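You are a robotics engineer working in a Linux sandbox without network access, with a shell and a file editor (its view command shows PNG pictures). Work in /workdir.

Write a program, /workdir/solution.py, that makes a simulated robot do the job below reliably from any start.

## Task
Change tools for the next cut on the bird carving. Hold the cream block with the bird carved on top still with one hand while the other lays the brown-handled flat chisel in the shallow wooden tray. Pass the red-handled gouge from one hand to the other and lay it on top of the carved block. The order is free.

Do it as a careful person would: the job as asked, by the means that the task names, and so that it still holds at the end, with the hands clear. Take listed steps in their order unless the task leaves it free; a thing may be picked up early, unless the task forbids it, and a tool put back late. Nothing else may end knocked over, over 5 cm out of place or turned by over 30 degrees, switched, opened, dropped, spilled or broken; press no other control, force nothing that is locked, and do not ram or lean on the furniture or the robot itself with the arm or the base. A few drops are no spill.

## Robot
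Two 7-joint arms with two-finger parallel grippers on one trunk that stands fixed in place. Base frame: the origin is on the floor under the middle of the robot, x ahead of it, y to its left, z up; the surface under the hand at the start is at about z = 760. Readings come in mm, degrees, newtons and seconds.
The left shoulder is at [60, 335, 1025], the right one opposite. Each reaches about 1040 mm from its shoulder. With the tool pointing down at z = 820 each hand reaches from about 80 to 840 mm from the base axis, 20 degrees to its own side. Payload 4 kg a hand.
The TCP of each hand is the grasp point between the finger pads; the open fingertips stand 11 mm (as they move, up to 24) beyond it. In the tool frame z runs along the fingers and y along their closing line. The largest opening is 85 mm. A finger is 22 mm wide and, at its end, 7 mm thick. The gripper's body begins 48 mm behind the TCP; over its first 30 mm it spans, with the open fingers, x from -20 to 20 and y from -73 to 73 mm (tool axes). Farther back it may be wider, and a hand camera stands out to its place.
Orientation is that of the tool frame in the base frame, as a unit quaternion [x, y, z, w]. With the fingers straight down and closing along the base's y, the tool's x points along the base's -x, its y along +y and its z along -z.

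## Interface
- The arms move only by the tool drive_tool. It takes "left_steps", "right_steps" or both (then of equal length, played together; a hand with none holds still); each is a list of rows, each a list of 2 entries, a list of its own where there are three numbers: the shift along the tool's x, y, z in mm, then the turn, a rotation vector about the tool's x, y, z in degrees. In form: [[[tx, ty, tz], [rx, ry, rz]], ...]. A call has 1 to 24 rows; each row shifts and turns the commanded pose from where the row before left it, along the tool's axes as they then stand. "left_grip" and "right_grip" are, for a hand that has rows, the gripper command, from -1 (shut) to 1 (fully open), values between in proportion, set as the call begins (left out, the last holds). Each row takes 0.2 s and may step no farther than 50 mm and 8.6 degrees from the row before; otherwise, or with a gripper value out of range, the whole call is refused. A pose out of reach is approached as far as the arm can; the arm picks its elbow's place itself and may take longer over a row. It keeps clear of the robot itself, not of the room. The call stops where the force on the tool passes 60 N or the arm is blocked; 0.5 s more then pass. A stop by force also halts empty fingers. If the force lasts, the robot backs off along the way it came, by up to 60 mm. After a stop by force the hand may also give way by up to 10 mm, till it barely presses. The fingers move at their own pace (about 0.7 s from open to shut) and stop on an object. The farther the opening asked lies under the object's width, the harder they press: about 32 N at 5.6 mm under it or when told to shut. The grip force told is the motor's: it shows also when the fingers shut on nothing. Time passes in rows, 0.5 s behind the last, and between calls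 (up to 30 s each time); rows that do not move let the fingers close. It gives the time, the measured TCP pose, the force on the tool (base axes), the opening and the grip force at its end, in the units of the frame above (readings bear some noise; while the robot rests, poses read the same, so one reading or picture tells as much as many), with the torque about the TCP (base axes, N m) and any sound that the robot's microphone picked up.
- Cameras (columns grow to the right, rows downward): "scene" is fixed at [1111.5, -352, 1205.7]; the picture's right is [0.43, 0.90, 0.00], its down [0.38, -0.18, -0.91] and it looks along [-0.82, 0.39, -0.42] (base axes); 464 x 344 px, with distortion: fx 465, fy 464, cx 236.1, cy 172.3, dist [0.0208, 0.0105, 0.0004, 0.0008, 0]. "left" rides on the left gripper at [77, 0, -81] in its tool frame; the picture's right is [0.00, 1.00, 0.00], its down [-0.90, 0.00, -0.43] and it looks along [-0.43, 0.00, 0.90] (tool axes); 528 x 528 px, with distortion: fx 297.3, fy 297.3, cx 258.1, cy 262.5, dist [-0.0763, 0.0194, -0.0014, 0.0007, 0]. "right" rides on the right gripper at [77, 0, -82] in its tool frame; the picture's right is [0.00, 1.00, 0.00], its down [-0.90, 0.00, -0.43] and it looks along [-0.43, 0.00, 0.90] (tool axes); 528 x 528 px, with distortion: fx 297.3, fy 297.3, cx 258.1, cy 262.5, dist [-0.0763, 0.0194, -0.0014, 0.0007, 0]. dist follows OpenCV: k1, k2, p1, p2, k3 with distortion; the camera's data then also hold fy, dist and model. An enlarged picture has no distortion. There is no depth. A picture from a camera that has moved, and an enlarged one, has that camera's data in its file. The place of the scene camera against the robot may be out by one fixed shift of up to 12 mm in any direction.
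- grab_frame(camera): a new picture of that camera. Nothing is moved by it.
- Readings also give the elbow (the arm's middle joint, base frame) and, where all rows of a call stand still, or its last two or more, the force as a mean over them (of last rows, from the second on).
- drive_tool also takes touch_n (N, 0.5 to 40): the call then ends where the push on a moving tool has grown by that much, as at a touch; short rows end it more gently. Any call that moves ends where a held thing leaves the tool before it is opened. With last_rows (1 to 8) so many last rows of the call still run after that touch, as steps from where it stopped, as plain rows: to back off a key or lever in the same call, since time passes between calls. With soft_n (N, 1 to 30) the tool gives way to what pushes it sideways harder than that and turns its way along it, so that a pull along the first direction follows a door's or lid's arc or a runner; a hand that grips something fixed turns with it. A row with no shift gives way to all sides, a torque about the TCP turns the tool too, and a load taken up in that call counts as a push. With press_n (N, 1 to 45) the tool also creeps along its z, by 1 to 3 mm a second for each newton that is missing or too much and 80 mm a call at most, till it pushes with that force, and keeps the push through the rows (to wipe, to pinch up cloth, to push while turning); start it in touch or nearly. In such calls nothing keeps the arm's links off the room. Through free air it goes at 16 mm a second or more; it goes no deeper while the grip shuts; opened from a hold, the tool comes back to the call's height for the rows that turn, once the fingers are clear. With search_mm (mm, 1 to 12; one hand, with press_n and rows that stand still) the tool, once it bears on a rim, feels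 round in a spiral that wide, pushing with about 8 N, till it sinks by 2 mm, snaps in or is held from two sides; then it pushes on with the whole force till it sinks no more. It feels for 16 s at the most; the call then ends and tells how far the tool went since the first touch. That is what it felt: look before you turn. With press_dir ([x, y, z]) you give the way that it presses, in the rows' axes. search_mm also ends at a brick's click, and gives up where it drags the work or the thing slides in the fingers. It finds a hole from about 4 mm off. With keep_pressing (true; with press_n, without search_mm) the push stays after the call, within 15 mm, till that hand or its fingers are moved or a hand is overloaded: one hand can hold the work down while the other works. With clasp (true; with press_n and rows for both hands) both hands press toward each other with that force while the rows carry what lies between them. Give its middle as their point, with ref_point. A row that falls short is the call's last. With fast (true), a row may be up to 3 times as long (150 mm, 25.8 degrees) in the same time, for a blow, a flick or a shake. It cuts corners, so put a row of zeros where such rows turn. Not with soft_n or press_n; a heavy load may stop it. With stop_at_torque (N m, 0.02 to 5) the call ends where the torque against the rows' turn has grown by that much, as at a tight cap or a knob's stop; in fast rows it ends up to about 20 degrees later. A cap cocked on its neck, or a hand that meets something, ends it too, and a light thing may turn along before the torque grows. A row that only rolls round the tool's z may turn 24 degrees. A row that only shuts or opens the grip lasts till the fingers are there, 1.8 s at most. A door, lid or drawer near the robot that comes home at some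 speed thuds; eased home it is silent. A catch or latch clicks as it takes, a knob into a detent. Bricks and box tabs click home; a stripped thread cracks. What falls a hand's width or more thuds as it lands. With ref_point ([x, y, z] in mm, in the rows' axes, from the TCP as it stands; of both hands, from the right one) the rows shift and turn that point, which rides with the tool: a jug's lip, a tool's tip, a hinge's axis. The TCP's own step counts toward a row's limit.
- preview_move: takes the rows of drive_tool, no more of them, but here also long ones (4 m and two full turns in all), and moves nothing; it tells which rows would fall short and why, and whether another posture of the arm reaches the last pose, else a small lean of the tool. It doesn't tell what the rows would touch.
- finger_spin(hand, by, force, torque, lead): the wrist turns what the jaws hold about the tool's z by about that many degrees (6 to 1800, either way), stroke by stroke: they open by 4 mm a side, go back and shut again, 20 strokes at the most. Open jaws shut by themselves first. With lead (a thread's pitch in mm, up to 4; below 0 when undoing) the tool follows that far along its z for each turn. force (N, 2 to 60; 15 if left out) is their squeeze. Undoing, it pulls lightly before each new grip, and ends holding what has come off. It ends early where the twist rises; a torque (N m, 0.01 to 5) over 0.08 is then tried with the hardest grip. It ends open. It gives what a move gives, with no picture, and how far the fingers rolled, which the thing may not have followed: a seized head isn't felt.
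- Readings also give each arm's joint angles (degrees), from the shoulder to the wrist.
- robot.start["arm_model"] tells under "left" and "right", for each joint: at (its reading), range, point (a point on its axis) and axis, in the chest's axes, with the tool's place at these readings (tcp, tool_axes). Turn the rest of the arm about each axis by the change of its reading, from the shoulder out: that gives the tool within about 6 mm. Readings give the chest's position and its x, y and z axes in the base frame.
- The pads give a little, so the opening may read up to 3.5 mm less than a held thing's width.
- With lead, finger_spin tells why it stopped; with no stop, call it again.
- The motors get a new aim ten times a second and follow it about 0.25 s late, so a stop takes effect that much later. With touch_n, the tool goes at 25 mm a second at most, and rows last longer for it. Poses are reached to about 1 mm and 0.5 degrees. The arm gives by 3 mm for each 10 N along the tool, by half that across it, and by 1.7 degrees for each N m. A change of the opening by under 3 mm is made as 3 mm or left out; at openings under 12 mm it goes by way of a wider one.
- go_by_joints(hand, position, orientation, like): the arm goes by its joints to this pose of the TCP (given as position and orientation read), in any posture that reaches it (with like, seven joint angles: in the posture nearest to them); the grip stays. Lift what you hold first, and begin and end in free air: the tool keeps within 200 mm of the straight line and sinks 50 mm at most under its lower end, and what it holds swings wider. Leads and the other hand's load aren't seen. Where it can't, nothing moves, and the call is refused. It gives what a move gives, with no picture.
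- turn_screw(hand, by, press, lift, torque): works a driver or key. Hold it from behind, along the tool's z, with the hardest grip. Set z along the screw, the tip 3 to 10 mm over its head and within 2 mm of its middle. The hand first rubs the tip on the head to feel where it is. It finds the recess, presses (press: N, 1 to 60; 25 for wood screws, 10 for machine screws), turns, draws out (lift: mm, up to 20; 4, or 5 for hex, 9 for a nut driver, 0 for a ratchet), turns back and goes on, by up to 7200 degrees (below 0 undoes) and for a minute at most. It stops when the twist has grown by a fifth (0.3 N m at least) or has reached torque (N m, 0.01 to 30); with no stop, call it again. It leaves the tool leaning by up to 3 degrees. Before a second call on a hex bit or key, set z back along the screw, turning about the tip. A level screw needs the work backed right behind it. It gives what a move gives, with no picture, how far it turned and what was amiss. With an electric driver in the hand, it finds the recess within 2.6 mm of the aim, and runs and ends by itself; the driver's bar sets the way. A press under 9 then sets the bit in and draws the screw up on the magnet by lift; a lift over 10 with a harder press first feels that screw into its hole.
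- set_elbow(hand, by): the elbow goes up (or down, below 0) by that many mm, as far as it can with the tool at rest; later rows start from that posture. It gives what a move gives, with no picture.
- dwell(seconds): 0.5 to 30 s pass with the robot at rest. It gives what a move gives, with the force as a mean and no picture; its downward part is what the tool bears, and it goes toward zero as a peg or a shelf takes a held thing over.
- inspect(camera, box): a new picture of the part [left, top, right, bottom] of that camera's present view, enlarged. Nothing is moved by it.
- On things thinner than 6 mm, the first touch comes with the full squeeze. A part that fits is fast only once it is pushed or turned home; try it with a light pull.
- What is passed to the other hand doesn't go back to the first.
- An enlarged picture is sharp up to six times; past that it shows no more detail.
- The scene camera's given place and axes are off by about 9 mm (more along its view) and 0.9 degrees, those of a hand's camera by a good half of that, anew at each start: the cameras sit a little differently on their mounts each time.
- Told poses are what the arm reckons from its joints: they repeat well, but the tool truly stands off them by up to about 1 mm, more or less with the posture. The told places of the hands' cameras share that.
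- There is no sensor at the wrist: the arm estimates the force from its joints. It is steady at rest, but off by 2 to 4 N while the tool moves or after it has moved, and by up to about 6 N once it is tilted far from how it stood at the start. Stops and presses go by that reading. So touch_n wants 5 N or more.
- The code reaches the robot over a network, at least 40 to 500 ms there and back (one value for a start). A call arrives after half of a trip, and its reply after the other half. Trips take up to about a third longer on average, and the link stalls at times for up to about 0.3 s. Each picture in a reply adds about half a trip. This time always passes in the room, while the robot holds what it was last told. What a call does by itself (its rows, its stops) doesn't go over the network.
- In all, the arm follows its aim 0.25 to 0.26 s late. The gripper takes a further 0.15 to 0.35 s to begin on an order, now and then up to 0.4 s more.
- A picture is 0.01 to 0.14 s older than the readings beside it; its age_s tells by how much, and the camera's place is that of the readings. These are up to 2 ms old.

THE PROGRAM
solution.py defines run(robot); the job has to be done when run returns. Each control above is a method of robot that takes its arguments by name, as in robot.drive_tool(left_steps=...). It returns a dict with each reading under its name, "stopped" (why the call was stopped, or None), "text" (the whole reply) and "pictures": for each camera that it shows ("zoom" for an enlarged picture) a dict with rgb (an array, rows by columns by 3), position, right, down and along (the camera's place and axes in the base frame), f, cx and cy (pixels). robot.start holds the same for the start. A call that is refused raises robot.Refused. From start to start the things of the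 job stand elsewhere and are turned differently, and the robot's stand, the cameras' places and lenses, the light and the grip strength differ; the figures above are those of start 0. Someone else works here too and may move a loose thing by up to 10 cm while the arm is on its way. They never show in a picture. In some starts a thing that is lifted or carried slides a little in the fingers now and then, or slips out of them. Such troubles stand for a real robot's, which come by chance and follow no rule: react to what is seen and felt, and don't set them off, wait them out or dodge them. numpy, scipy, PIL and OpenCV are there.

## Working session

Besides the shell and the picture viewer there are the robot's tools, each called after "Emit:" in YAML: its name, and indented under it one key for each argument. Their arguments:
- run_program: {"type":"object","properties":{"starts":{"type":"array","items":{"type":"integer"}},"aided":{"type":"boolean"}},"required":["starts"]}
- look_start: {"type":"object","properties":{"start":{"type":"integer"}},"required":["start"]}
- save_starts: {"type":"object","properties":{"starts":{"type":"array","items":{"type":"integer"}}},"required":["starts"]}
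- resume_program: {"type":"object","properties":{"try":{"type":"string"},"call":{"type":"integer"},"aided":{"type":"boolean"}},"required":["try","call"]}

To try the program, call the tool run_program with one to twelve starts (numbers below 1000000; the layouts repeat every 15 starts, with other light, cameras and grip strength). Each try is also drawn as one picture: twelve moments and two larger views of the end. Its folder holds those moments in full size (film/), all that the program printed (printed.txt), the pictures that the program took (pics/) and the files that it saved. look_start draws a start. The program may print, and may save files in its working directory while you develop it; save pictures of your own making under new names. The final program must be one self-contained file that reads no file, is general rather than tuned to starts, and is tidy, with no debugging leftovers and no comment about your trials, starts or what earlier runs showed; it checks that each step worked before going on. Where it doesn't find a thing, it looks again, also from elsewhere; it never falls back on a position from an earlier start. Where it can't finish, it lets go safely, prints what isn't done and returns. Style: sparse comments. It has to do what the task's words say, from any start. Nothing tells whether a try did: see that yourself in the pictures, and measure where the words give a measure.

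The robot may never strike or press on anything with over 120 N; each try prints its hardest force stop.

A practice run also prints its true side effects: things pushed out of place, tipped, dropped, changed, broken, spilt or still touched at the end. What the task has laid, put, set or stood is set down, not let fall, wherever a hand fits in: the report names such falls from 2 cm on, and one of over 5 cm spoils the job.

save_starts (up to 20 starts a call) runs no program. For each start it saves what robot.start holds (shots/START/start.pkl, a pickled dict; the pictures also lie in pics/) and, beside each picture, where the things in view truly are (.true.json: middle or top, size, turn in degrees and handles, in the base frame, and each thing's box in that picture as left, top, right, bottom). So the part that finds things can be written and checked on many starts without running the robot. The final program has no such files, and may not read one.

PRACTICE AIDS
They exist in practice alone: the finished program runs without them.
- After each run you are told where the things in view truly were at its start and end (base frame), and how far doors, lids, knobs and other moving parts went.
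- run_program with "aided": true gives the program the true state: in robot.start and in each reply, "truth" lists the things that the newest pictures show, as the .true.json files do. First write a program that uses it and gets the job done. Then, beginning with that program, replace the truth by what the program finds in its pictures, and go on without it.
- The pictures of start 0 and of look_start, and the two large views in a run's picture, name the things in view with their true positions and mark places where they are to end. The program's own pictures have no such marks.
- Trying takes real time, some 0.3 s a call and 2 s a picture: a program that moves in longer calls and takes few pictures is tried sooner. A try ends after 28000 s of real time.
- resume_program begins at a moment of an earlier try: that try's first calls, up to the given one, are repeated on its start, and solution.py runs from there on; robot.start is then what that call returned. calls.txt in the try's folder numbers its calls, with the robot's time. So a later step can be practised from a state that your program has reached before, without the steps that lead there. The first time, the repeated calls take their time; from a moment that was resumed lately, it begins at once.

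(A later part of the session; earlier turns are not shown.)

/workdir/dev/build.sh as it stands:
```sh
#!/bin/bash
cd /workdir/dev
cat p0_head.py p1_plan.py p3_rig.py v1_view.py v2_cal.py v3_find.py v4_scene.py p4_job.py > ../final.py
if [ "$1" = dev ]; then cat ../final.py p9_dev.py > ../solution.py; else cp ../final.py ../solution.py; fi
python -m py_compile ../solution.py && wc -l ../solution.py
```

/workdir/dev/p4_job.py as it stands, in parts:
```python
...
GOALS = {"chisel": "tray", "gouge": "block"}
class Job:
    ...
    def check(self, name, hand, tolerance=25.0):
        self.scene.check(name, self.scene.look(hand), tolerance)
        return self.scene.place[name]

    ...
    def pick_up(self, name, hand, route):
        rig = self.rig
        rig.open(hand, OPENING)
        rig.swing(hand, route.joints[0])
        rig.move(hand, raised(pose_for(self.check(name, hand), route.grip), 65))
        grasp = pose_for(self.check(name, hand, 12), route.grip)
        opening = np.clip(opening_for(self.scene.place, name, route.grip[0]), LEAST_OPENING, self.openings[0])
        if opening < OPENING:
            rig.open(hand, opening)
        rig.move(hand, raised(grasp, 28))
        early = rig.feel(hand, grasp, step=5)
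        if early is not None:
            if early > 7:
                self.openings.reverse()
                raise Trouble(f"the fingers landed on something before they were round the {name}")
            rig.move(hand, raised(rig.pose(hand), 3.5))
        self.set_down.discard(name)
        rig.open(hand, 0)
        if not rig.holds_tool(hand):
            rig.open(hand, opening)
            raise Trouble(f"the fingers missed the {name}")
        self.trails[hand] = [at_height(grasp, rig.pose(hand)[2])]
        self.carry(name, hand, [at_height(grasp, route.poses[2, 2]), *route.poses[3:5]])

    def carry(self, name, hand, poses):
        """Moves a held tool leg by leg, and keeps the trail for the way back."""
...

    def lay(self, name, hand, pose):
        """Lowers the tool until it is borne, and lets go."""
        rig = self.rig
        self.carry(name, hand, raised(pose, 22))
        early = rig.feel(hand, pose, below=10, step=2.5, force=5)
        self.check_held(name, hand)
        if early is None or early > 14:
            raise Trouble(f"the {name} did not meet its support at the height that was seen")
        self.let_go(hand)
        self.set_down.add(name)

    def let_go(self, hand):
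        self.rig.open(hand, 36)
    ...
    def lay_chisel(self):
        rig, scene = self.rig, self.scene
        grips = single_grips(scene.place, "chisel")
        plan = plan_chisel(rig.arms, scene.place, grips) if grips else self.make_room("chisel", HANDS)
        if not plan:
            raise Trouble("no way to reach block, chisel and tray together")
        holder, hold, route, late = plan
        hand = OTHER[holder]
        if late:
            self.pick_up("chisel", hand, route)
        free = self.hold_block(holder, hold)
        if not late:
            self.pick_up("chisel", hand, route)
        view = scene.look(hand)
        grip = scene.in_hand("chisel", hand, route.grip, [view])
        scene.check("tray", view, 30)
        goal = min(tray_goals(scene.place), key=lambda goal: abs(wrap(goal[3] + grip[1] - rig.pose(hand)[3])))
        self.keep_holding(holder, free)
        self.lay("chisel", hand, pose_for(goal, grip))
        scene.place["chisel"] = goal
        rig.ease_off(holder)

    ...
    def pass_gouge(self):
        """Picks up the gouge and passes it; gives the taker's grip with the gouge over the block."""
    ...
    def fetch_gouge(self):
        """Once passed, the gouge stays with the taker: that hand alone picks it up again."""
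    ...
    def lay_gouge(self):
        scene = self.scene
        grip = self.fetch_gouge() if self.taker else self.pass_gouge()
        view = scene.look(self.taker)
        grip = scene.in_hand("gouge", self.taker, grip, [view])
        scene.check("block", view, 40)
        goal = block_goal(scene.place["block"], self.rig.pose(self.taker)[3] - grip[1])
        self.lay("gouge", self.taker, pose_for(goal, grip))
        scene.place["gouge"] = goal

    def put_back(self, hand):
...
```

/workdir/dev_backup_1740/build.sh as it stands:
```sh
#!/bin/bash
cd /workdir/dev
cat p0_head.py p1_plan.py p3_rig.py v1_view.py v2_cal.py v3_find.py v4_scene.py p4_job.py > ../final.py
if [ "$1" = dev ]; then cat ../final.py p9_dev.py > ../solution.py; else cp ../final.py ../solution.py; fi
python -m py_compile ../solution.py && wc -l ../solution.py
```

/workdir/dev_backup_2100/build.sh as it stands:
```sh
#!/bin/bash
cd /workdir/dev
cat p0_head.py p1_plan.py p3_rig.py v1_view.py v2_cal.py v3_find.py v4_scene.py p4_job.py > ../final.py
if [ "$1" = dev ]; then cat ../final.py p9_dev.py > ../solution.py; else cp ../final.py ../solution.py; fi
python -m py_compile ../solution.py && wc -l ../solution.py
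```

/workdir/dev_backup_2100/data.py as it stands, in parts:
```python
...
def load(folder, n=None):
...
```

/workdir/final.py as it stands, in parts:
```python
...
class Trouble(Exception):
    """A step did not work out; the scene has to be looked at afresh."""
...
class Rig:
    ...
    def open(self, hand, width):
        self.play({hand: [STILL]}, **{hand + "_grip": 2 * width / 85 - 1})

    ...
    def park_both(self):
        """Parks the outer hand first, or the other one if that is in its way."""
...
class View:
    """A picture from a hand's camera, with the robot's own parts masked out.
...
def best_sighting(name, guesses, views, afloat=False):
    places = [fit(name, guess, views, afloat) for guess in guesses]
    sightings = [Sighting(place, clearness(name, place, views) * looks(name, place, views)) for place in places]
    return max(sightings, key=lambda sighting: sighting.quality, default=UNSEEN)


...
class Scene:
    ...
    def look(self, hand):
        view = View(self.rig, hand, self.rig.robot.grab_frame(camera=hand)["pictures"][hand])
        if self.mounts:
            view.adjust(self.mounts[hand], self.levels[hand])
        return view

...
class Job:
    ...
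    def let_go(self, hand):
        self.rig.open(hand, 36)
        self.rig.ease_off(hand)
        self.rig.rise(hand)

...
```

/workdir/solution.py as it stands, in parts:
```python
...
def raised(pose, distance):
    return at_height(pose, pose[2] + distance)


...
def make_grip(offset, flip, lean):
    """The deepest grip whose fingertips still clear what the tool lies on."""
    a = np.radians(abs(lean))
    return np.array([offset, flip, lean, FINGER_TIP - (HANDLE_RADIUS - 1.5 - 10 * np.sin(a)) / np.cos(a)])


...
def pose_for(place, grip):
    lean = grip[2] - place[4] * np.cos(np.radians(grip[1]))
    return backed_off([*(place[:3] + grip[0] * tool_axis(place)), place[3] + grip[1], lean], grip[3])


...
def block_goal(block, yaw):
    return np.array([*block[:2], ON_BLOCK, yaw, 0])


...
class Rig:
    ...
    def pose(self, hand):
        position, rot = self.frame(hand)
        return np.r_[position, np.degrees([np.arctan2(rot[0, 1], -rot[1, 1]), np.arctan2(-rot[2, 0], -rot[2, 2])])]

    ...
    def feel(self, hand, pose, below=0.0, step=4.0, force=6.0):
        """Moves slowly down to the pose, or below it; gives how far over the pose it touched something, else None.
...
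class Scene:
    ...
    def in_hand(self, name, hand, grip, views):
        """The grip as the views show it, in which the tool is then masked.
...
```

View /workdir/my/a.png

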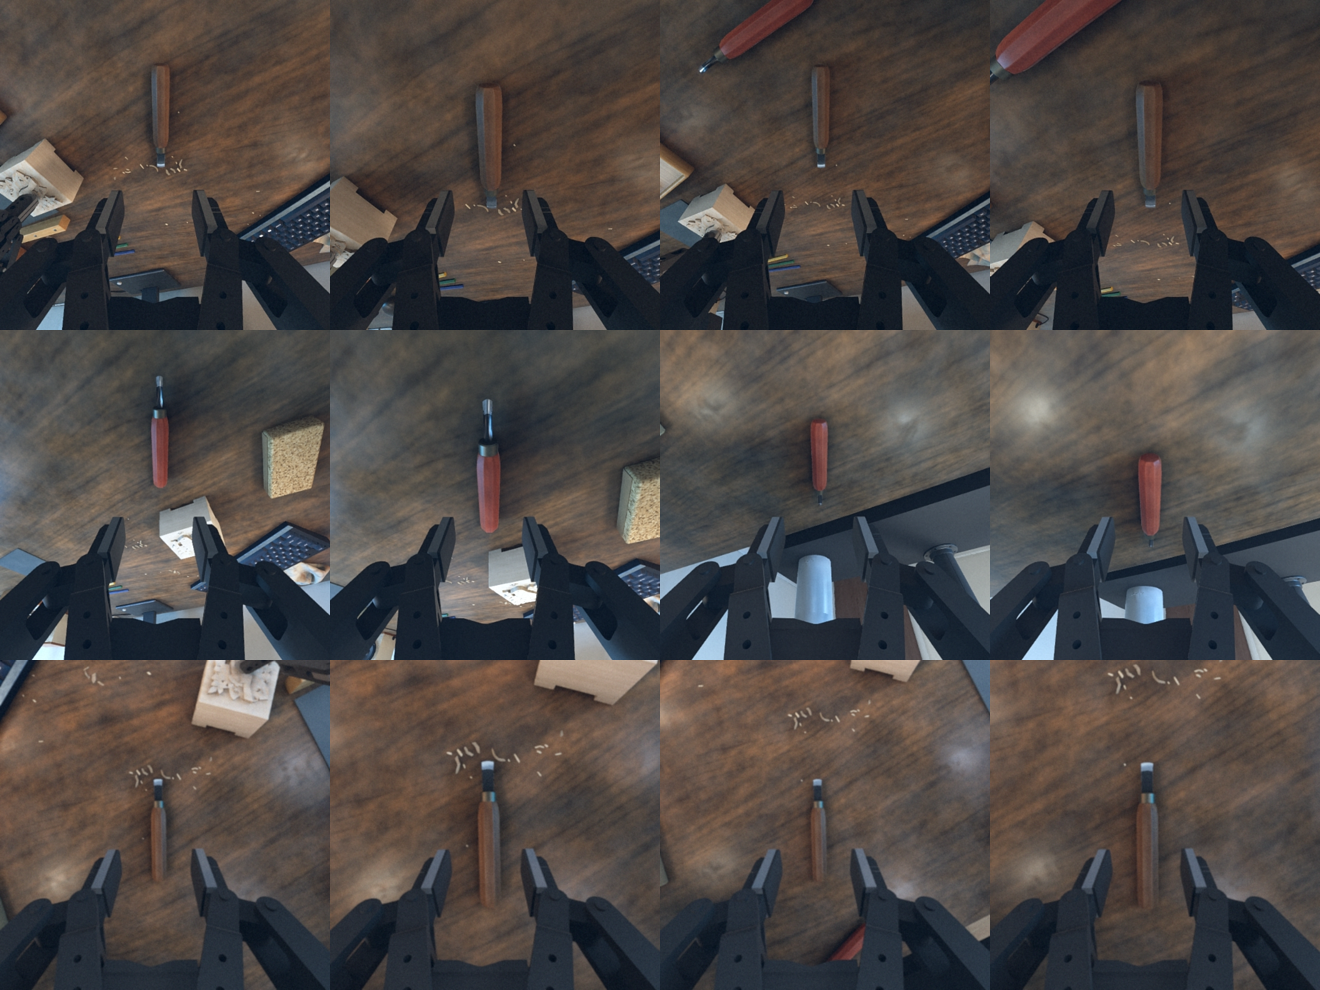

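```bash
cd /workdir/dev; python - <<'E'
def rep(f,a,b):
    s=open(f).read(); assert s.count(a)==1,(f,a); open(f,'w').write(s.replace(a,b))
rep('p4_job.py','''        """Lowers the tool until it is borne, and lets go."""
''','''        """Lowers the tool until it is borne, and lets go.

        A tool held by its end may turn in the fingers without a touch being felt; then a look must show its support.
        """
''')
rep('p4_job.py','''        if early is None or early > 14:
            raise Trouble(f"the {name} did not meet its support at the height that was seen")
''','''        if early is None:
            self.check(GOALS[name], hand, 15)
        elif early > 14:
            raise Trouble(f"the {name} met something before it was down")
''')
E
cd ..; dev/build.sh dev; cat dev/p9_dev.py; awk 'length>120' final.py
```

```text
1504 ../solution.py


# ---------------------------------------------------------------- development only
import pickle, time, traceback
np.set_printoptions(precision=1, suppress=True, linewidth=200)
NAMES = {'block': 'carved bird block', 'tray': 'tool tray', 'chisel': 'flat chisel', 'gouge': 'narrow gouge', 'wide gouge': 'wide gouge'}
SHOTS, TRUTH, LOG, TAG = [], {}, [], ['']


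def log(*a):
    LOG.append(' '.join(map(str, a)))


def err(name, place):
    if name not in TRUTH or place is None:
        return place
    t = TRUTH[name]
    e = np.r_[seen_from(t, place[:3]), wrap(place[3] - t[3]), place[4]]
    if name in BOXES:
        m = 90 if name == 'block' else 180
        e[3] = (e[3] + m / 2) % m - m / 2
        e[2] = 0
    return f'{place} err {e}'


class Spy:
    def __init__(self, robot):
        self.robot, self.start, self.Refused = robot, robot.start, robot.Refused

    def __getattr__(self, control):
        def call(**arguments):
            reply = getattr(self.robot, control)(**arguments)
            if control == 'grab_frame':
                hand = arguments['camera']
                pic = dict(reply['pictures'][hand])
                pic['rgb'] = cv2.imencode('.png', pic['rgb'])[1]
                truth = reply.get('truth') or []
                for k, n in NAMES.items():
                    for t in truth:
                        if t['name'] == n and 'centre' in t and 'yaw' in t:
                            TRUTH[k] = np.array(t['centre'] + [t['yaw'], 0], float)
                SHOTS.append(dict(hand=hand, pic=pic, truth=truth, tag=TAG[0], now={k: v for k, v in self.rig.now.items() if k.startswith(('left', 'right', 'time'))}))
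            elif reply.get('stopped'):
                log('   stop', reply['stopped'].replace('the force on the tool changed by as much as was asked', 'touch').split(';')[0][8:], 't', reply['time'])
            if control != 'grab_frame' and 'heard' in reply['text'].lower():
                log('   sound', [l for l in reply['text'].splitlines() if 'heard' in l.lower()], 't', reply.get('time'))
            return reply
        return call


def traced(owner, name, report, tag=None):
    plain = getattr(owner, name) if isinstance(owner, type) else owner[name]

    def wrapper(*a, **k):
        t = time.process_time()
        if tag:
            TAG[0] = tag(*a)
        try:
            out = plain(*a, **k)
        except Trouble as trouble:
            log(name, 'TROUBLE', trouble)
            raise
        text = report(out, *a)
        if text:
            log(name, text, '(%.1fs)' % (time.process_time() - t))
        return out
    if isinstance(owner, type):
        setattr(owner, name, wrapper)
    else:
        owner[name] = wrapper


LAST = []
traced(globals(), 'best_sighting', lambda out, *a: LAST.append(out))
traced(globals(), 'calibrate', lambda out, *a: out)
traced(globals(), 'plan_chisel', lambda out, *a: out and f'holder {out[0]} hold {out[1].poses[-1]} {out[1].score:.2f} grip {out[2].grip} {out[2].score:.2f} late {out[3]} lift {out[2].poses[2, 2]:.0f}')
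traced(globals(), 'plan_pass', lambda out, *a: out and f'giver {out[0]} grip {out[1].grip} {out[1].score:.2f} at {out[1].poses[5]} take {out[2].grip} {out[2].score:.2f}')
traced(Scene, 'search', lambda out, s, name, *a: f'{name} q {out.quality:.2f} {err(name, out.place)}')
traced(Scene, 'tour', lambda out, s, *a: f"t {s.rig.now['time']} shots {len(SHOTS)}", lambda *a: 'tour')
traced(Scene, 'check', lambda out, s, name, *a: f'{name} q {max(q.quality for q in LAST[-2:] if q.place is not None and np.allclose(q.place[:2], s.place[name][:2])):.2f} {err(name, s.place[name])} shot {len(SHOTS) - 1}', lambda s, name, *a: 'check ' + name)
traced(Scene, 'in_hand', lambda out, s, name, hand, grip, views: f'{name} {grip} -> {out} {err(name, place_for(s.rig.pose(hand), out))} shot {len(SHOTS) - 1}', lambda s, name, *a: 'hand ' + name)
traced(Rig, 'feel', lambda out, r, hand, pose, *a: f'{hand} early {None if out is None else round(out, 1)} at {r.pose(hand)} aim {pose} width {r.width(hand)}')
traced(Job, 'keep_holding', lambda out, j, hand, free: f'{j.rig.bearing(hand) - free:.1f} N')
traced(Job, 'recover', lambda out, j: f"t {j.rig.now['time']}")
traced(Job, 'make_room', lambda out, *a: 'x')
traced(Job, 'put_back', lambda out, j, hand: hand)
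plain_run, plain_rig = run, Rig.__init__


def rig_init(self, robot):
    robot.rig = self
    plain_rig(self, robot)


Rig.__init__ = rig_init


def run(robot):
    spy = Spy(robot)
    try:
        plain_run(spy)
    except Exception:
        print(traceback.format_exc())
    log('end t', spy.rig.now['time'], 'cpu %.0f' % time.process_time())
    open('log.txt', 'w').write('\n'.join(LOG) + '\n')
    pickle.dump(dict(start={k: v for k, v in robot.start.items() if k != 'pictures'}, shots=SHOTS), open('shots.pkl', 'wb'))
```

Emit:
run_program:
  starts: [213]
  aided: true

```text
start 213: the program ran to its end; ended at 339 s after 157 calls; force stops 0; side effects: none; picture: runs/020_start213/film.png
truly, at the start (base frame, mm): carved bird block middle [597.0, 204.0, 791.0], turned -93.0 degrees; flat chisel middle [559.0, 71.0, 771.0], turned -25.0 degrees; tool tray top [330.0, 8.0, 765.0], turned 130.0 degrees; narrow gouge middle [413.0, 203.0, 771.0], turned -150.0 degrees; sanding block middle [565.0, 385.0, 775.0], turned -10.0 degrees; wood chip middle [630.0, 26.0, 761.0], turned -91.0 degrees; wood chip middle [647.0, 43.0, 761.0], turned -90.0 degrees; wood chip middle [648.0, 52.0, 761.0], turned -90.0 degrees; rubber carving mat middle [580.0, -285.0, 761.0], turned -87.0 degrees; wood chip middle [640.0, 70.0, 761.0], turned -90.0 degrees; wide gouge middle [365.0, 37.0, 776.0], turned 132.0 degrees; tool tray middle [330.0, 8.0, 771.0], turned 130.0 degrees; control key middle [765.0, 362.0, 776.0], slid to -0.0 (shut 0.0, open 3.0); function key middle [777.0, 342.0, 776.0], slid to -0.0 (shut 0.0, open 3.0); pencil middle [786.0, -221.0, 764.0], turned -87.0 degrees; shift key middle [786.0, 364.0, 778.0], slid to -0.0 (shut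 0.0, open 3.0)
truly, at the end (base frame, mm): carved bird block middle [597.0, 204.0, 791.0], turned -93.0 degrees; flat chisel middle [317.0, -3.0, 776.0], turned -50.0 degrees; tool tray top [330.0, 8.0, 765.0], turned 130.0 degrees; narrow gouge middle [597.0, 205.0, 832.0], turned -93.0 degrees; sanding block middle [565.0, 385.0, 775.0], turned -10.0 degrees; art brush middle [525.0, -500.0, 765.0], turned -87.0 degrees; rubber carving mat middle [580.0, -285.0, 761.0], turned -87.0 degrees; amplifier power switch middle [679.0, -439.0, 823.0], turned to -22.0 degrees (shut -22.0, open 22.0); source knob middle [682.0, -489.0, 822.0], turned to 0.0 degrees (shut 0.0, open 70.0); volume knob middle [685.0, -545.0, 822.0], turned to 0.0 degrees (shut 0.0, open 270.0); amplifier middle [700.0, -500.0, 787.0], turned -90.0 degrees; speaker plug middle [727.0, -553.0, 826.0], turned -90.0 degrees; eraser middle [730.0, -330.0, 766.0], turned -70.0 degrees; wide gouge middle [365.0, 37.0, 776.0], turned 132.0 degrees
truly, parts that move: control key slides from 0 (shut) to 3 (open) mm: -0 at the start, -0 to -0 on the way, -0 at the end; function key slides from 0 (shut) to 3 (open) mm: -0 at the start, -0 to -0 on the way, -0 at the end; shift key slides from 0 (shut) to 3 (open) mm: -0 at the start, -0 to -0 on the way, -0 at the end; amplifier power switch turns from -22 (shut) to 22 (open) degrees: -22 at the start, -22 to -22 on the way, -22 at the end; alt key slides from 0 (shut) to 3 (open) mm: -0 at the start, -0 to -0 on the way, -0 at the end; space bar slides from 0 (shut) to 3 (open) mm: -0 at the start, -0 to -0 on the way, -0 at the end; letter z key slides from 0 (shut) to 3 (open) mm: -0 at the start, -0 to -0 on the way, -0 at the end; letter x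 key slides from 0 (shut) to 3 (open) mm: -0 at the start, -0 to -0 on the way, -0 at the end
With the chisel: the chisel has been moved.
```

```bash
cd /workdir; cut -c1-220 runs/020_start213/log.txt
```

```text
calibrate {'left': array([ 4.7, -4.4,  6.3,  0.9,  2.8,  1.3]), 'right': array([ 6.3,  1.5, -3.2,  1. ,  0.4, -0.4])} (1.0s)
tour t 40.9 shots 12 (1.3s)
search block q 0.97 [598.  203.5 818.   87.    0. ] err [0.4 1.  0.  0.  0. ] (1.5s)
search tray q 0.94 [331.    7.1 782.  130.    0. ] err [-1.3 -0.2  0.   0.   0. ] (2.8s)
search wide gouge q 0.81 [365.1  36.3 775.5 132.    0. ] err [-0.6  0.4 -0.5  0.   0. ] (2.0s)
search chisel q 0.79 [559.1  70.4 770.5 335.    0. ] err [ 0.3 -0.5 -0.5  0.   0. ] (9.1s)
search gouge q 0.87 [413.9 202.9 770.5 209.8   0. ] err [-0.7  0.5 -0.5 -0.2  0. ] (8.9s)
plan_chisel holder left hold [596.8 210.3 847.1 280.  -38. ] 0.88 grip [-12. 180.   0.  15.] 0.88 late False lift 830 (2.4s)
check block q 1.00 [597.4 203.  818.   87.    0. ] err [0.9 0.5 0.  0.  0. ] shot 12 (0.0s)
check block q 0.82 [598.  203.5 818.   85.8   0. ] err [ 0.4  1.   0.  -1.2  0. ] shot 13 (0.0s)
   stop in row 7 (left hand): touch t 80.7
feel left early 0.2 at [596.7 210.7 847.3 -80.2 -37.7] aim [596.8 210.3 847.1 280.  -38. ] width 0.0 (0.0s)
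keep_holding 17.0 N (0.0s)
check chisel q 0.73 [560.9  69.6 770.5 335.    0. ] err [ 2.3 -0.5 -0.5  0.   0. ] shot 14 (0.0s)
check TROUBLE the chisel has been moved
recover t 106.7 (0.0s)
tour t 128.6 shots 28 (0.3s)
search block q 0.96 [597.5 203.6 818.   87.    0. ] err [0.4 0.5 0.  0.  0. ] (0.0s)
search tray q 0.94 [331.4   6.8 782.  130.    0. ] err [-1.8 -0.2  0.   0.   0. ] (0.0s)
search wide gouge q 0.80 [365.1  36.3 775.5 132.    0. ] err [-0.6  0.4 -0.5  0.   0. ] (0.4s)
search chisel q 0.77 [474.7  75.4 770.5 332.2   0. ] err [ 1.4 -1.1 -0.5  0.2  0. ] (0.4s)
search gouge q 0.86 [413.9 202.9 770.5 209.8   0. ] err [-0.7  0.5 -0.5 -0.2  0. ] (0.4s)
plan_chisel holder left hold [596.7 198.8 847.6  80.   12. ] 1.05 grip [-12. 180.   0.  15.] 1.00 late False lift 830 (2.8s)
check block q 0.98 [598.5 204.  818.   87.    0. ] err [-0.1  1.5  0.   0.   0. ] shot 28 (0.0s)
check block q 0.90 [598.5 204.5 818.   87.    0. ] err [-0.6  1.5  0.   0.   0. ] shot 29 (0.0s)
   stop in row 7 (left hand): touch t 154.5
feel left early -0.6 at [597.9 200.1 847.   80.1  11.8] aim [597.7 199.8 847.6  80.   12. ] width 0.0 (0.0s)
keep_holding 15.1 N (0.0s)
check chisel q 0.75 [475.6  74.9 770.5 332.6   0. ] err [ 2.4 -1.1 -0.5  0.6  0. ] shot 30 (0.0s)
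check chisel q 0.76 [474.3  75.6 770.5 332.6   0. ] err [ 0.9 -1.1 -0.5  0.6  0. ] shot 31 (0.0s)
feel right early None at [464.   80.9 784.7 152.6  -0.2] aim [463.6  81.1 785.5 512.6   0. ] width 47.9 (0.0s)
in_hand chisel [-12. 180.   0.  15.] -> [-12. 180.   0.  15.] [317.8  -4.9 814.6 -49.7   0.1] err [ 1.2  0.  -1.4 -0.7  0.1] shot 32 (0.0s)
check tray q 0.83 [331.    7.1 782.  130.    0. ] err [-1.3 -0.2  0.   0.   0. ] shot 32 (0.0s)
keep_holding 14.7 N (0.0s)
   stop in row 12 (right hand): touch t 178.3
feel right early -1.2 at [309.2   5.6 789.3 129.8   0. ] aim [309.8   5.  790.5 490.    0. ] width 21.1 (0.0s)
tour t 224.9 shots 45 (0.3s)
search block q 0.97 [597.5 203.6 818.   87.    0. ] err [0.4 0.5 0.  0.  0. ] (0.0s)
search tray q 0.94 [331.4   6.8 782.  130.    0. ] err [-1.8 -0.2  0.   0.   0. ] (0.0s)
search wide gouge q 0.81 [364.7  36.  775.5 132.    0. ] err [-0.6  0.9 -0.5  0.   0. ] (0.4s)
search chisel q 0.80 [317.5  -4.2 775.5 310.    0. ] err [ 1.2 -0.3 -0.5  0.   0. ] (0.4s)
search gouge q 0.87 [413.9 202.9 770.5 209.8   0. ] err [-0.7  0.5 -0.5 -0.2  0. ] (0.4s)
plan_pass giver right grip [ 9.   0.  18.  17.8] 0.68 at [580.  -64.5 831.9 -90.   18. ] take [-55.  180.   24.   15.6] 0.86 (1.7s)
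check gouge q 0.87 [413.9 202.9 770.5 210.2   0. ] err [-0.7  0.5 -0.5  0.2  0. ] shot 45 (0.0s)
check gouge q 0.86 [413.9 202.9 770.5 210.2   0. ] err [-0.7  0.5 -0.5  0.2  0. ] shot 46 (0.0s)
feel right early None at [ 400.9  195.9  786.9 -149.9   17.9] aim [401.4 195.6 787.4 210.2  18. ] width 47.9 (0.0s)
in_hand gouge [ 9.   0.  18.  17.8] -> [ 9.   0.  18.  17.8] [579.5 -49.6 814.2 -90.1   0. ] err [ 0.6  0.5  0.2 -0.1  0. ] shot 48 (0.0s)
feel left early None at [579.7  11.5 829.4  89.9  23.8] aim [579.7  11.7 828.4  89.9  24. ] width 47.9 (0.0s)
in_hand gouge [-55.  180.   24.   15.6] -> [-55.  180.   24.   15.6] [596.8 203.7 866.5 -93.    0.2] err [ 1.3 -0.1  0.5  0.   0.2] shot 49 (0.0s)
check block q 0.79 [597.5 203.6 818.   86.2   0. ] err [ 0.4  0.5  0.  -0.8  0. ] shot 49 (0.0s)
   stop in row 12 (left hand): touch t 302.6
feel left early 0.1 at [600.8 265.2 846.9  86.9  24.2] aim [600.7 264.8 846.8  87.   24. ] width 21.1 (0.0s)
tour t 338.6 shots 62 (0.3s)
search block q 0.92 [598.  203.5 818.   87.    0. ] err [0.4 1.  0.  0.  0. ] (0.0s)
search tray q 0.94 [331.4   6.8 782.  130.    0. ] err [-1.8 -0.2  0.   0.   0. ] (0.0s)
search wide gouge q 0.80 [365.1  36.3 775.5 132.    0. ] err [-0.6  0.4 -0.5  0.   0. ] (0.4s)
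search chisel q 0.79 [317.6  -3.5 775.5 310.    0. ] err [ 0.7  0.2 -0.5  0.   0. ] (0.4s)
search gouge q 0.86 [598.5 204.5 832.5 -93.    0. ] err [0.4 1.6 0.5 0.  0. ] (0.4s)
end t 338.6 cpu 40
```

```bash
cd /workdir; python - <<'E'
import pickle,numpy as np
d=pickle.load(open('runs/020_start213/shots.pkl','rb'))
s=d['start']
def plain(v):
    if isinstance(v,dict): return {k:plain(x) for k,x in v.items()}
    if isinstance(v,np.ndarray): return v.tolist()
    if isinstance(v,(list,tuple)): return [plain(x) for x in v]
    return v
keep={k:plain(s[k]) for k in ('arm_model','chest axes','chest position')}
h=f'''

def run(robot):
    robot.start.update({keep!r})
    job = Job(robot)
    sc = job.scene
    sc.place = dict(block=np.array([598., 203.5, 818, 87, 0]), tray=np.array([331., 7.1, 782, 130, 0]),
                    chisel=np.array([317.5, -4.2, 775.5, 310, 0]), gouge=np.array([597., 204, 832.5, 42, 0]))
    sc.place["wide gouge"] = np.array([365.1, 36.3, 775.5, 132, 0])
    sc.mounts = dict(left=np.array([4.7, -4.4, 6.3, 0.9, 2.8, 1.3]), right=np.array([6.3, 1.5, -3.2, 1., 0.4, -0.4]))
    sc.levels = dict(right=View(job.rig, "right", robot.grab_frame(camera="right")["pictures"]["right"]).level)
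    sc.levels["left"] = sc.levels["right"]
    view = sc.look("left")
    print(best_sighting("block", [sc.place["block"]], [view]))
    print(job.check("block", "left", 15))
    job.let_go("left")
    job.rig.park_both()
'''
open('solution.py','w').write(open('final.py').read()+h)
E
```

```text
(no output)
```

Emit:
resume_program:
  try: "018_start213"
  call: 95
  aided: true

```text
start 213: the program crashed; ended at 206 s after 3 calls; force stops 0; side effects: gouge narrow is still touched; picture: runs/021_start213/film.png
truly, at the start (base frame, mm): carved bird block middle [597.0, 204.0, 791.0], turned -93.0 degrees; flat chisel middle [559.0, 71.0, 771.0], turned -25.0 degrees; tool tray top [330.0, 8.0, 765.0], turned 130.0 degrees; narrow gouge middle [413.0, 203.0, 771.0], turned -150.0 degrees; sanding block middle [565.0, 385.0, 775.0], turned -10.0 degrees; wood chip middle [630.0, 26.0, 761.0], turned -91.0 degrees; wood chip middle [647.0, 43.0, 761.0], turned -90.0 degrees; wood chip middle [648.0, 52.0, 761.0], turned -90.0 degrees; rubber carving mat middle [580.0, -285.0, 761.0], turned -87.0 degrees; wood chip middle [640.0, 70.0, 761.0], turned -90.0 degrees; wide gouge middle [365.0, 37.0, 776.0], turned 132.0 degrees; tool tray middle [330.0, 8.0, 771.0], turned 130.0 degrees; control key middle [765.0, 362.0, 776.0], slid to -0.0 (shut 0.0, open 3.0); function key middle [777.0, 342.0, 776.0], slid to -0.0 (shut 0.0, open 3.0); pencil middle [786.0, -221.0, 764.0], turned -87.0 degrees; shift key middle [786.0, 364.0, 778.0], slid to -0.0 (shut 0.0, open 3.0)
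truly, at the end (base frame, mm): carved bird block middle [597.0, 204.0, 791.0], turned -93.0 degrees; flat chisel middle [317.0, -3.0, 776.0], turned -50.0 degrees; narrow gouge middle [595.0, 201.0, 837.0], turned 42.0 degrees; wood chip middle [640.0, 70.0, 761.0], turned -90.0 degrees; wood chip middle [655.0, 72.0, 761.0], turned -90.0 degrees; wood chip middle [651.0, 61.0, 761.0], turned -90.0 degrees; wide gouge middle [365.0, 37.0, 776.0], turned 132.0 degrees; sanding block middle [565.0, 385.0, 775.0], turned -10.0 degrees; tool tray middle [330.0, 8.0, 771.0], turned 130.0 degrees; space bar middle [829.0, 261.0, 776.0], slid to -0.0 (shut 0.0, open 3.0); letter b key middle [844.0, 274.0, 778.0], slid to -0.0 (shut 0.0, open 3.0); letter n key middle [854.0, 258.0, 778.0], slid to -0.0 (shut 0.0, open 3.0); alt graph key middle [867.0, 201.0, 776.0], slid to -0.0 (shut 0.0, open 3.0); letter m key middle [864.0, 242.0, 778.0], slid to -0.0 (shut 0.0, open 3.0); art brush middle [525.0, -500.0, 765.0], turned -87.0 degrees; rubber carving mat middle [580.0, -285.0, 761.0], turned -87.0 degrees
truly, parts that move: control key slides from 0 (shut) to 3 (open) mm: -0 at the start, -0 to -0 on the way, -0 at the end; function key slides from 0 (shut) to 3 (open) mm: -0 at the start, -0 to -0 on the way, -0 at the end; shift key slides from 0 (shut) to 3 (open) mm: -0 at the start, -0 to -0 on the way, -0 at the end; space bar slides from 0 (shut) to 3 (open) mm: -0 at the start, -0 to -0 on the way, -0 at the end; letter b key slides from 0 (shut) to 3 (open) mm: -0 at the start, -0 to -0 on the way, -0 at the end; letter n key slides from 0 (shut) to 3 (open) mm: -0 at the start, -0 to -0 on the way, -0 at the end; alt graph key slides from 0 (shut) to 3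 (open) mm: -0 at the start, -0 to -0 on the way, -0 at the end; letter m key slides from 0 (shut) to 3 (open) mm: -0 at the start, -0 to -0 on the way, -0 at the end
Sighting(place=array([598.04536299, 204.49897057, 818.        ,  87.4       ,
         0.        ]), quality=np.float64(0.0002101682456214469))
Traceback (most recent call last):
  File "solution.py", line 1413, in run
    print(job.check("block", "left", 15))
          ~~~~~~~~~^^^^^^^^^^^^^^^^^^^^^
  File "solution.py", line 1142, in check
    self.scene.check(name, self.scene.look(hand), tolerance)
    ~~~~~~~~~~~~~~~~^^^^^^^^^^^^^^^^^^^^^^^^^^^^^^^^^^^^^^^^
  File "solution.py", line 1090, in check
    raise Trouble(f"the {name} is not seen where it was")
<run_path>.Trouble: the block is not seen where it was
```

```bash
cd /workdir; ls runs/021_start213/pics; python - <<'E'
from PIL import Image
import glob
fs=sorted(glob.glob('runs/021_start213/pics/*left.png'))[-1:]+['runs/018_start213/pics/'+f for f in sorted(__import__('os').listdir('runs/018_start213/pics')) if f.endswith('left.png')][17:18]
print(fs)
im=Image.new('RGB',(1056,528))
for i,f in enumerate(fs): im.paste(Image.open(f),(528*i,0))
im.save('my/a.png')
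E
ls runs/018_start213/pics | grep left.png | tr '\n' ' '
```

```text
119_right.json
119_right.png
120_left.json
120_left.png
121_left.json
121_left.png
['runs/021_start213/pics/121_left.png', 'runs/018_start213/pics/129_left.png']
000_left.png 006_left.png 009_left.png 013_left.png 016_left.png 020_left.png 023_left.png 028_left.png 030_left.png 065_left.png 068_left.png 072_left.png 075_left.png 079_left.png 082_left.png 103_left.png 114_left.png 129_left.png 132_left.png 136_left.png 139_left.png 142_left.png 146_left.png 151_left.png 153_left.png 160_left.png 170_left.png 173_left.png 176_left.png 179_left.png 183_left.png 186_left.png 
```

View /workdir/my/a.png

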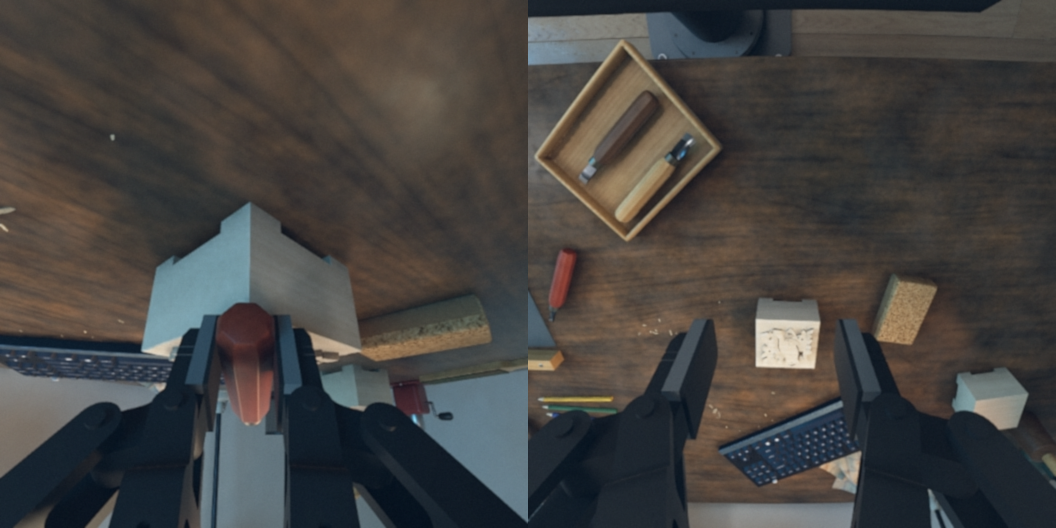

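```bash
cd /workdir/dev; python - <<'E'
def rep(f,a,b):
    s=open(f).read(); assert s.count(a)==1,(f,a); open(f,'w').write(s.replace(a,b))
rep('p4_job.py','''    def lay(self, name, hand, pose):
''','''    def check_support(self, name, hand, grip, tolerance):
        """Looks past a held tool at what it is to lie on; gives the grip as seen."""
        view = self.scene.look(hand)
        grip = self.scene.in_hand(name, hand, grip, [view])
        self.scene.check(GOALS[name], view, tolerance)
        return grip

    def lay(self, name, hand, grip, goal):
''')
rep('p4_job.py','''        rig = self.rig
        self.carry(name, hand, raised(pose, 22))
        early = rig.feel(hand, pose, below=10, step=2.5, force=5)
''','''        pose = pose_for(goal, grip)
        self.carry(name, hand, raised(pose, 22))
        early = self.rig.feel(hand, pose, below=10, step=2.5, force=5)
''')
rep('p4_job.py','''            self.check(GOALS[name], hand, 15)
''','''            self.check_support(name, hand, grip, 15)
''')
rep('p4_job.py','''        self.let_go(hand)
        self.set_down.add(name)
''','''        self.let_go(hand)
        self.scene.place[name] = goal
        self.set_down.add(name)
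''')
rep('p4_job.py','''        view = scene.look(hand)
        grip = scene.in_hand("chisel", hand, route.grip, [view])
        scene.check("tray", view, 30)
''','''        grip = self.check_support("chisel", hand, route.grip, 30)
''')
rep('p4_job.py','''        self.lay("chisel", hand, pose_for(goal, grip))
        scene.place["chisel"] = goal
''','''        self.lay("chisel", hand, grip, goal)
''')
rep('p4_job.py','''        scene = self.scene
        grip = self.fetch_gouge() if self.taker else self.pass_gouge()
        view = scene.look(self.taker)
        grip = scene.in_hand("gouge", self.taker, grip, [view])
        scene.check("block", view, 40)
        goal = block_goal(scene.place["block"], self.rig.pose(self.taker)[3] - grip[1])
        self.lay("gouge", self.taker, pose_for(goal, grip))
        scene.place["gouge"] = goal
''','''        grip = self.fetch_gouge() if self.taker else self.pass_gouge()
        grip = self.check_support("gouge", self.taker, grip, 40)
        goal = block_goal(self.scene.place["block"], self.rig.pose(self.taker)[3] - grip[1])
        self.lay("gouge", self.taker, grip, goal)
''')
E
cd ..; tail -n 19 solution.py > /tmp/h.py; dev/build.sh; python - <<'E'
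h=open('/tmp/h.py').read()
h=h[h.index('def run'):]
h=h.replace('''    print(best_sighting("block", [sc.place["block"]], [view]))
    print(job.check("block", "left", 15))
''','''    grip = np.array([-55., 180, 24, 15.6])
    print(job.rig.pose("left"))
    grip[2] = job.rig.pose("left")[4]
    for lean in (24, 34):
        view = sc.look("left")
        g = make_grip(-55, 180, lean) - [0, 0, 0, 3]
        print(sc.in_hand("gouge", "left", g, [view]), best_sighting("block", [sc.place["block"]], [view]))
    print(job.check_support("gouge", "left", make_grip(-55, 180, round(grip[2])) - [0, 0, 0, 3], 15), sc.place["block"])
''')
open('/workdir/solution.py','a').write('\n\n'+h)
E
tail -n 22 solution.py | cut -c1-160
```

```text
1399 ../solution.py

def run(robot):
    robot.start.update({'arm_model': {'left': {'at': [37.37, 26.07, 63.36, 91.95, -23.8, 76.83, -150.81], 'range': [[-175.0, 175.0], [-126.0, 126.0], [-175.0, 1
    job = Job(robot)
    sc = job.scene
    sc.place = dict(block=np.array([598., 203.5, 818, 87, 0]), tray=np.array([331., 7.1, 782, 130, 0]),
                    chisel=np.array([317.5, -4.2, 775.5, 310, 0]), gouge=np.array([597., 204, 832.5, 42, 0]))
    sc.place["wide gouge"] = np.array([365.1, 36.3, 775.5, 132, 0])
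    sc.mounts = dict(left=np.array([4.7, -4.4, 6.3, 0.9, 2.8, 1.3]), right=np.array([6.3, 1.5, -3.2, 1., 0.4, -0.4]))
    sc.levels = dict(right=View(job.rig, "right", robot.grab_frame(camera="right")["pictures"]["right"]).level)
    sc.levels["left"] = sc.levels["right"]
    view = sc.look("left")
    grip = np.array([-55., 180, 24, 15.6])
    print(job.rig.pose("left"))
    grip[2] = job.rig.pose("left")[4]
    for lean in (24, 34):
        view = sc.look("left")
        g = make_grip(-55, 180, lean) - [0, 0, 0, 3]
        print(sc.in_hand("gouge", "left", g, [view]), best_sighting("block", [sc.place["block"]], [view]))
    print(job.check_support("gouge", "left", make_grip(-55, 180, round(grip[2])) - [0, 0, 0, 3], 15), sc.place["block"])
    job.let_go("left")
    job.rig.park_both()
```

Emit:
resume_program:
  try: "018_start213"
  call: 95
  aided: true

```text
start 213: the program ran to its end; ended at 216 s after 9 calls; force stops 0; side effects: none; picture: runs/022_start213/film.png
truly, at the start (base frame, mm): carved bird block middle [597.0, 204.0, 791.0], turned -93.0 degrees; flat chisel middle [559.0, 71.0, 771.0], turned -25.0 degrees; tool tray top [330.0, 8.0, 765.0], turned 130.0 degrees; narrow gouge middle [413.0, 203.0, 771.0], turned -150.0 degrees; sanding block middle [565.0, 385.0, 775.0], turned -10.0 degrees; wood chip middle [630.0, 26.0, 761.0], turned -91.0 degrees; wood chip middle [647.0, 43.0, 761.0], turned -90.0 degrees; wood chip middle [648.0, 52.0, 761.0], turned -90.0 degrees; rubber carving mat middle [580.0, -285.0, 761.0], turned -87.0 degrees; wood chip middle [640.0, 70.0, 761.0], turned -90.0 degrees; wide gouge middle [365.0, 37.0, 776.0], turned 132.0 degrees; tool tray middle [330.0, 8.0, 771.0], turned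 130.0 degrees; control key middle [765.0, 362.0, 776.0], slid to -0.0 (shut 0.0, open 3.0); function key middle [777.0, 342.0, 776.0], slid to -0.0 (shut 0.0, open 3.0); pencil middle [786.0, -221.0, 764.0], turned -87.0 degrees; shift key middle [786.0, 364.0, 778.0], slid to -0.0 (shut 0.0, open 3.0)
truly, at the end (base frame, mm): carved bird block middle [597.0, 204.0, 791.0], turned -93.0 degrees; flat chisel middle [317.0, -3.0, 776.0], turned -50.0 degrees; tool tray top [330.0, 8.0, 765.0], turned 130.0 degrees; narrow gouge middle [597.0, 202.0, 832.0], turned 41.0 degrees; sanding block middle [565.0, 385.0, 775.0], turned -10.0 degrees; art brush middle [525.0, -500.0, 765.0], turned -87.0 degrees; rubber carving mat middle [580.0, -285.0, 761.0], turned -87.0 degrees; amplifier power switch middle [679.0, -439.0, 823.0], turned to -22.0 degrees (shut -22.0, open 22.0); source knob middle [682.0, -489.0, 822.0], turned to 0.0 degrees (shut 0.0, open 70.0); volume knob middle [685.0, -545.0, 822.0], turned to 0.0 degrees (shut 0.0, open 270.0); amplifier middle [700.0, -500.0, 787.0], turned -90.0 degrees; speaker plug middle [727.0, -553.0, 826.0], turned -90.0 degrees; eraser middle [730.0, -330.0, 766.0], turned -70.0 degrees; wide gouge middle [365.0, 37.0, 776.0], turned 132.0 degrees
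truly, parts that move: control key slides from 0 (shut) to 3 (open) mm: -0 at the start, -0 to -0 on the way, -0 at the end; function key slides from 0 (shut) to 3 (open) mm: -0 at the start, -0 to -0 on the way, -0 at the end; shift key slides from 0 (shut) to 3 (open) mm: -0 at the start, -0 to -0 on the way, -0 at the end; space bar slides from 0 (shut) to 3 (open) mm: -0 at the start, -0 to -0 on the way, -0 at the end; letter b key slides from 0 (shut) to 3 (open) mm: -0 at the start, -0 to -0 on the way, -0 at the end; letter n key slides from 0 (shut) to 3 (open) mm: -0 at the start, -0 to -0 on the way, -0 at the end; alt graph key slides from 0 (shut) to 3 (open) mm: -0 at the start, -0 to -0 on the way, -0 at the end; letter m key slides from 0 (shut) to 3 (open) mm: -0 at the start, -0 to -0 on the way, -0 at the end
[ 549.7         160.          840.2        -137.85792541   33.88924637]
[-55.         180.          24.          15.60056035] Sighting(place=array([598.02616798, 203.99931477, 818.        ,  87.        ,
         0.        ]), quality=np.float64(0.46352156695768554))
[-55.         180.          34.          20.88912363] Sighting(place=array([598.02616798, 203.99931477, 818.        ,  87.        ,
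         0.        ]), quality=np.float64(0.46535656008655435))
[-55.         180.          34.          20.88912363] [598.02616798 203.99931477 818.          87.           0.        ]
```

```bash
cd /workdir; dev/build.sh; cp solution.py keep_final.py; md5sum solution.py; awk 'length>120' solution.py; tail -n 12 solution.py
```

```text
1399 ../solution.py
1018d6db6c72f90a17342acdc2a85dc4  solution.py
                print(f"With the {name}: {trouble}.")
                self.recover()


def run(robot):
    job = Job(robot)
    job.achieve("chisel", job.lay_chisel)
    job.achieve("gouge", job.lay_gouge)
    if not job.holds("chisel"):
        print("Not done: the chisel has not been laid in the tray.")
    if not job.holds("gouge"):
        print("Not done: the gouge has not been passed and laid on the block.")
```

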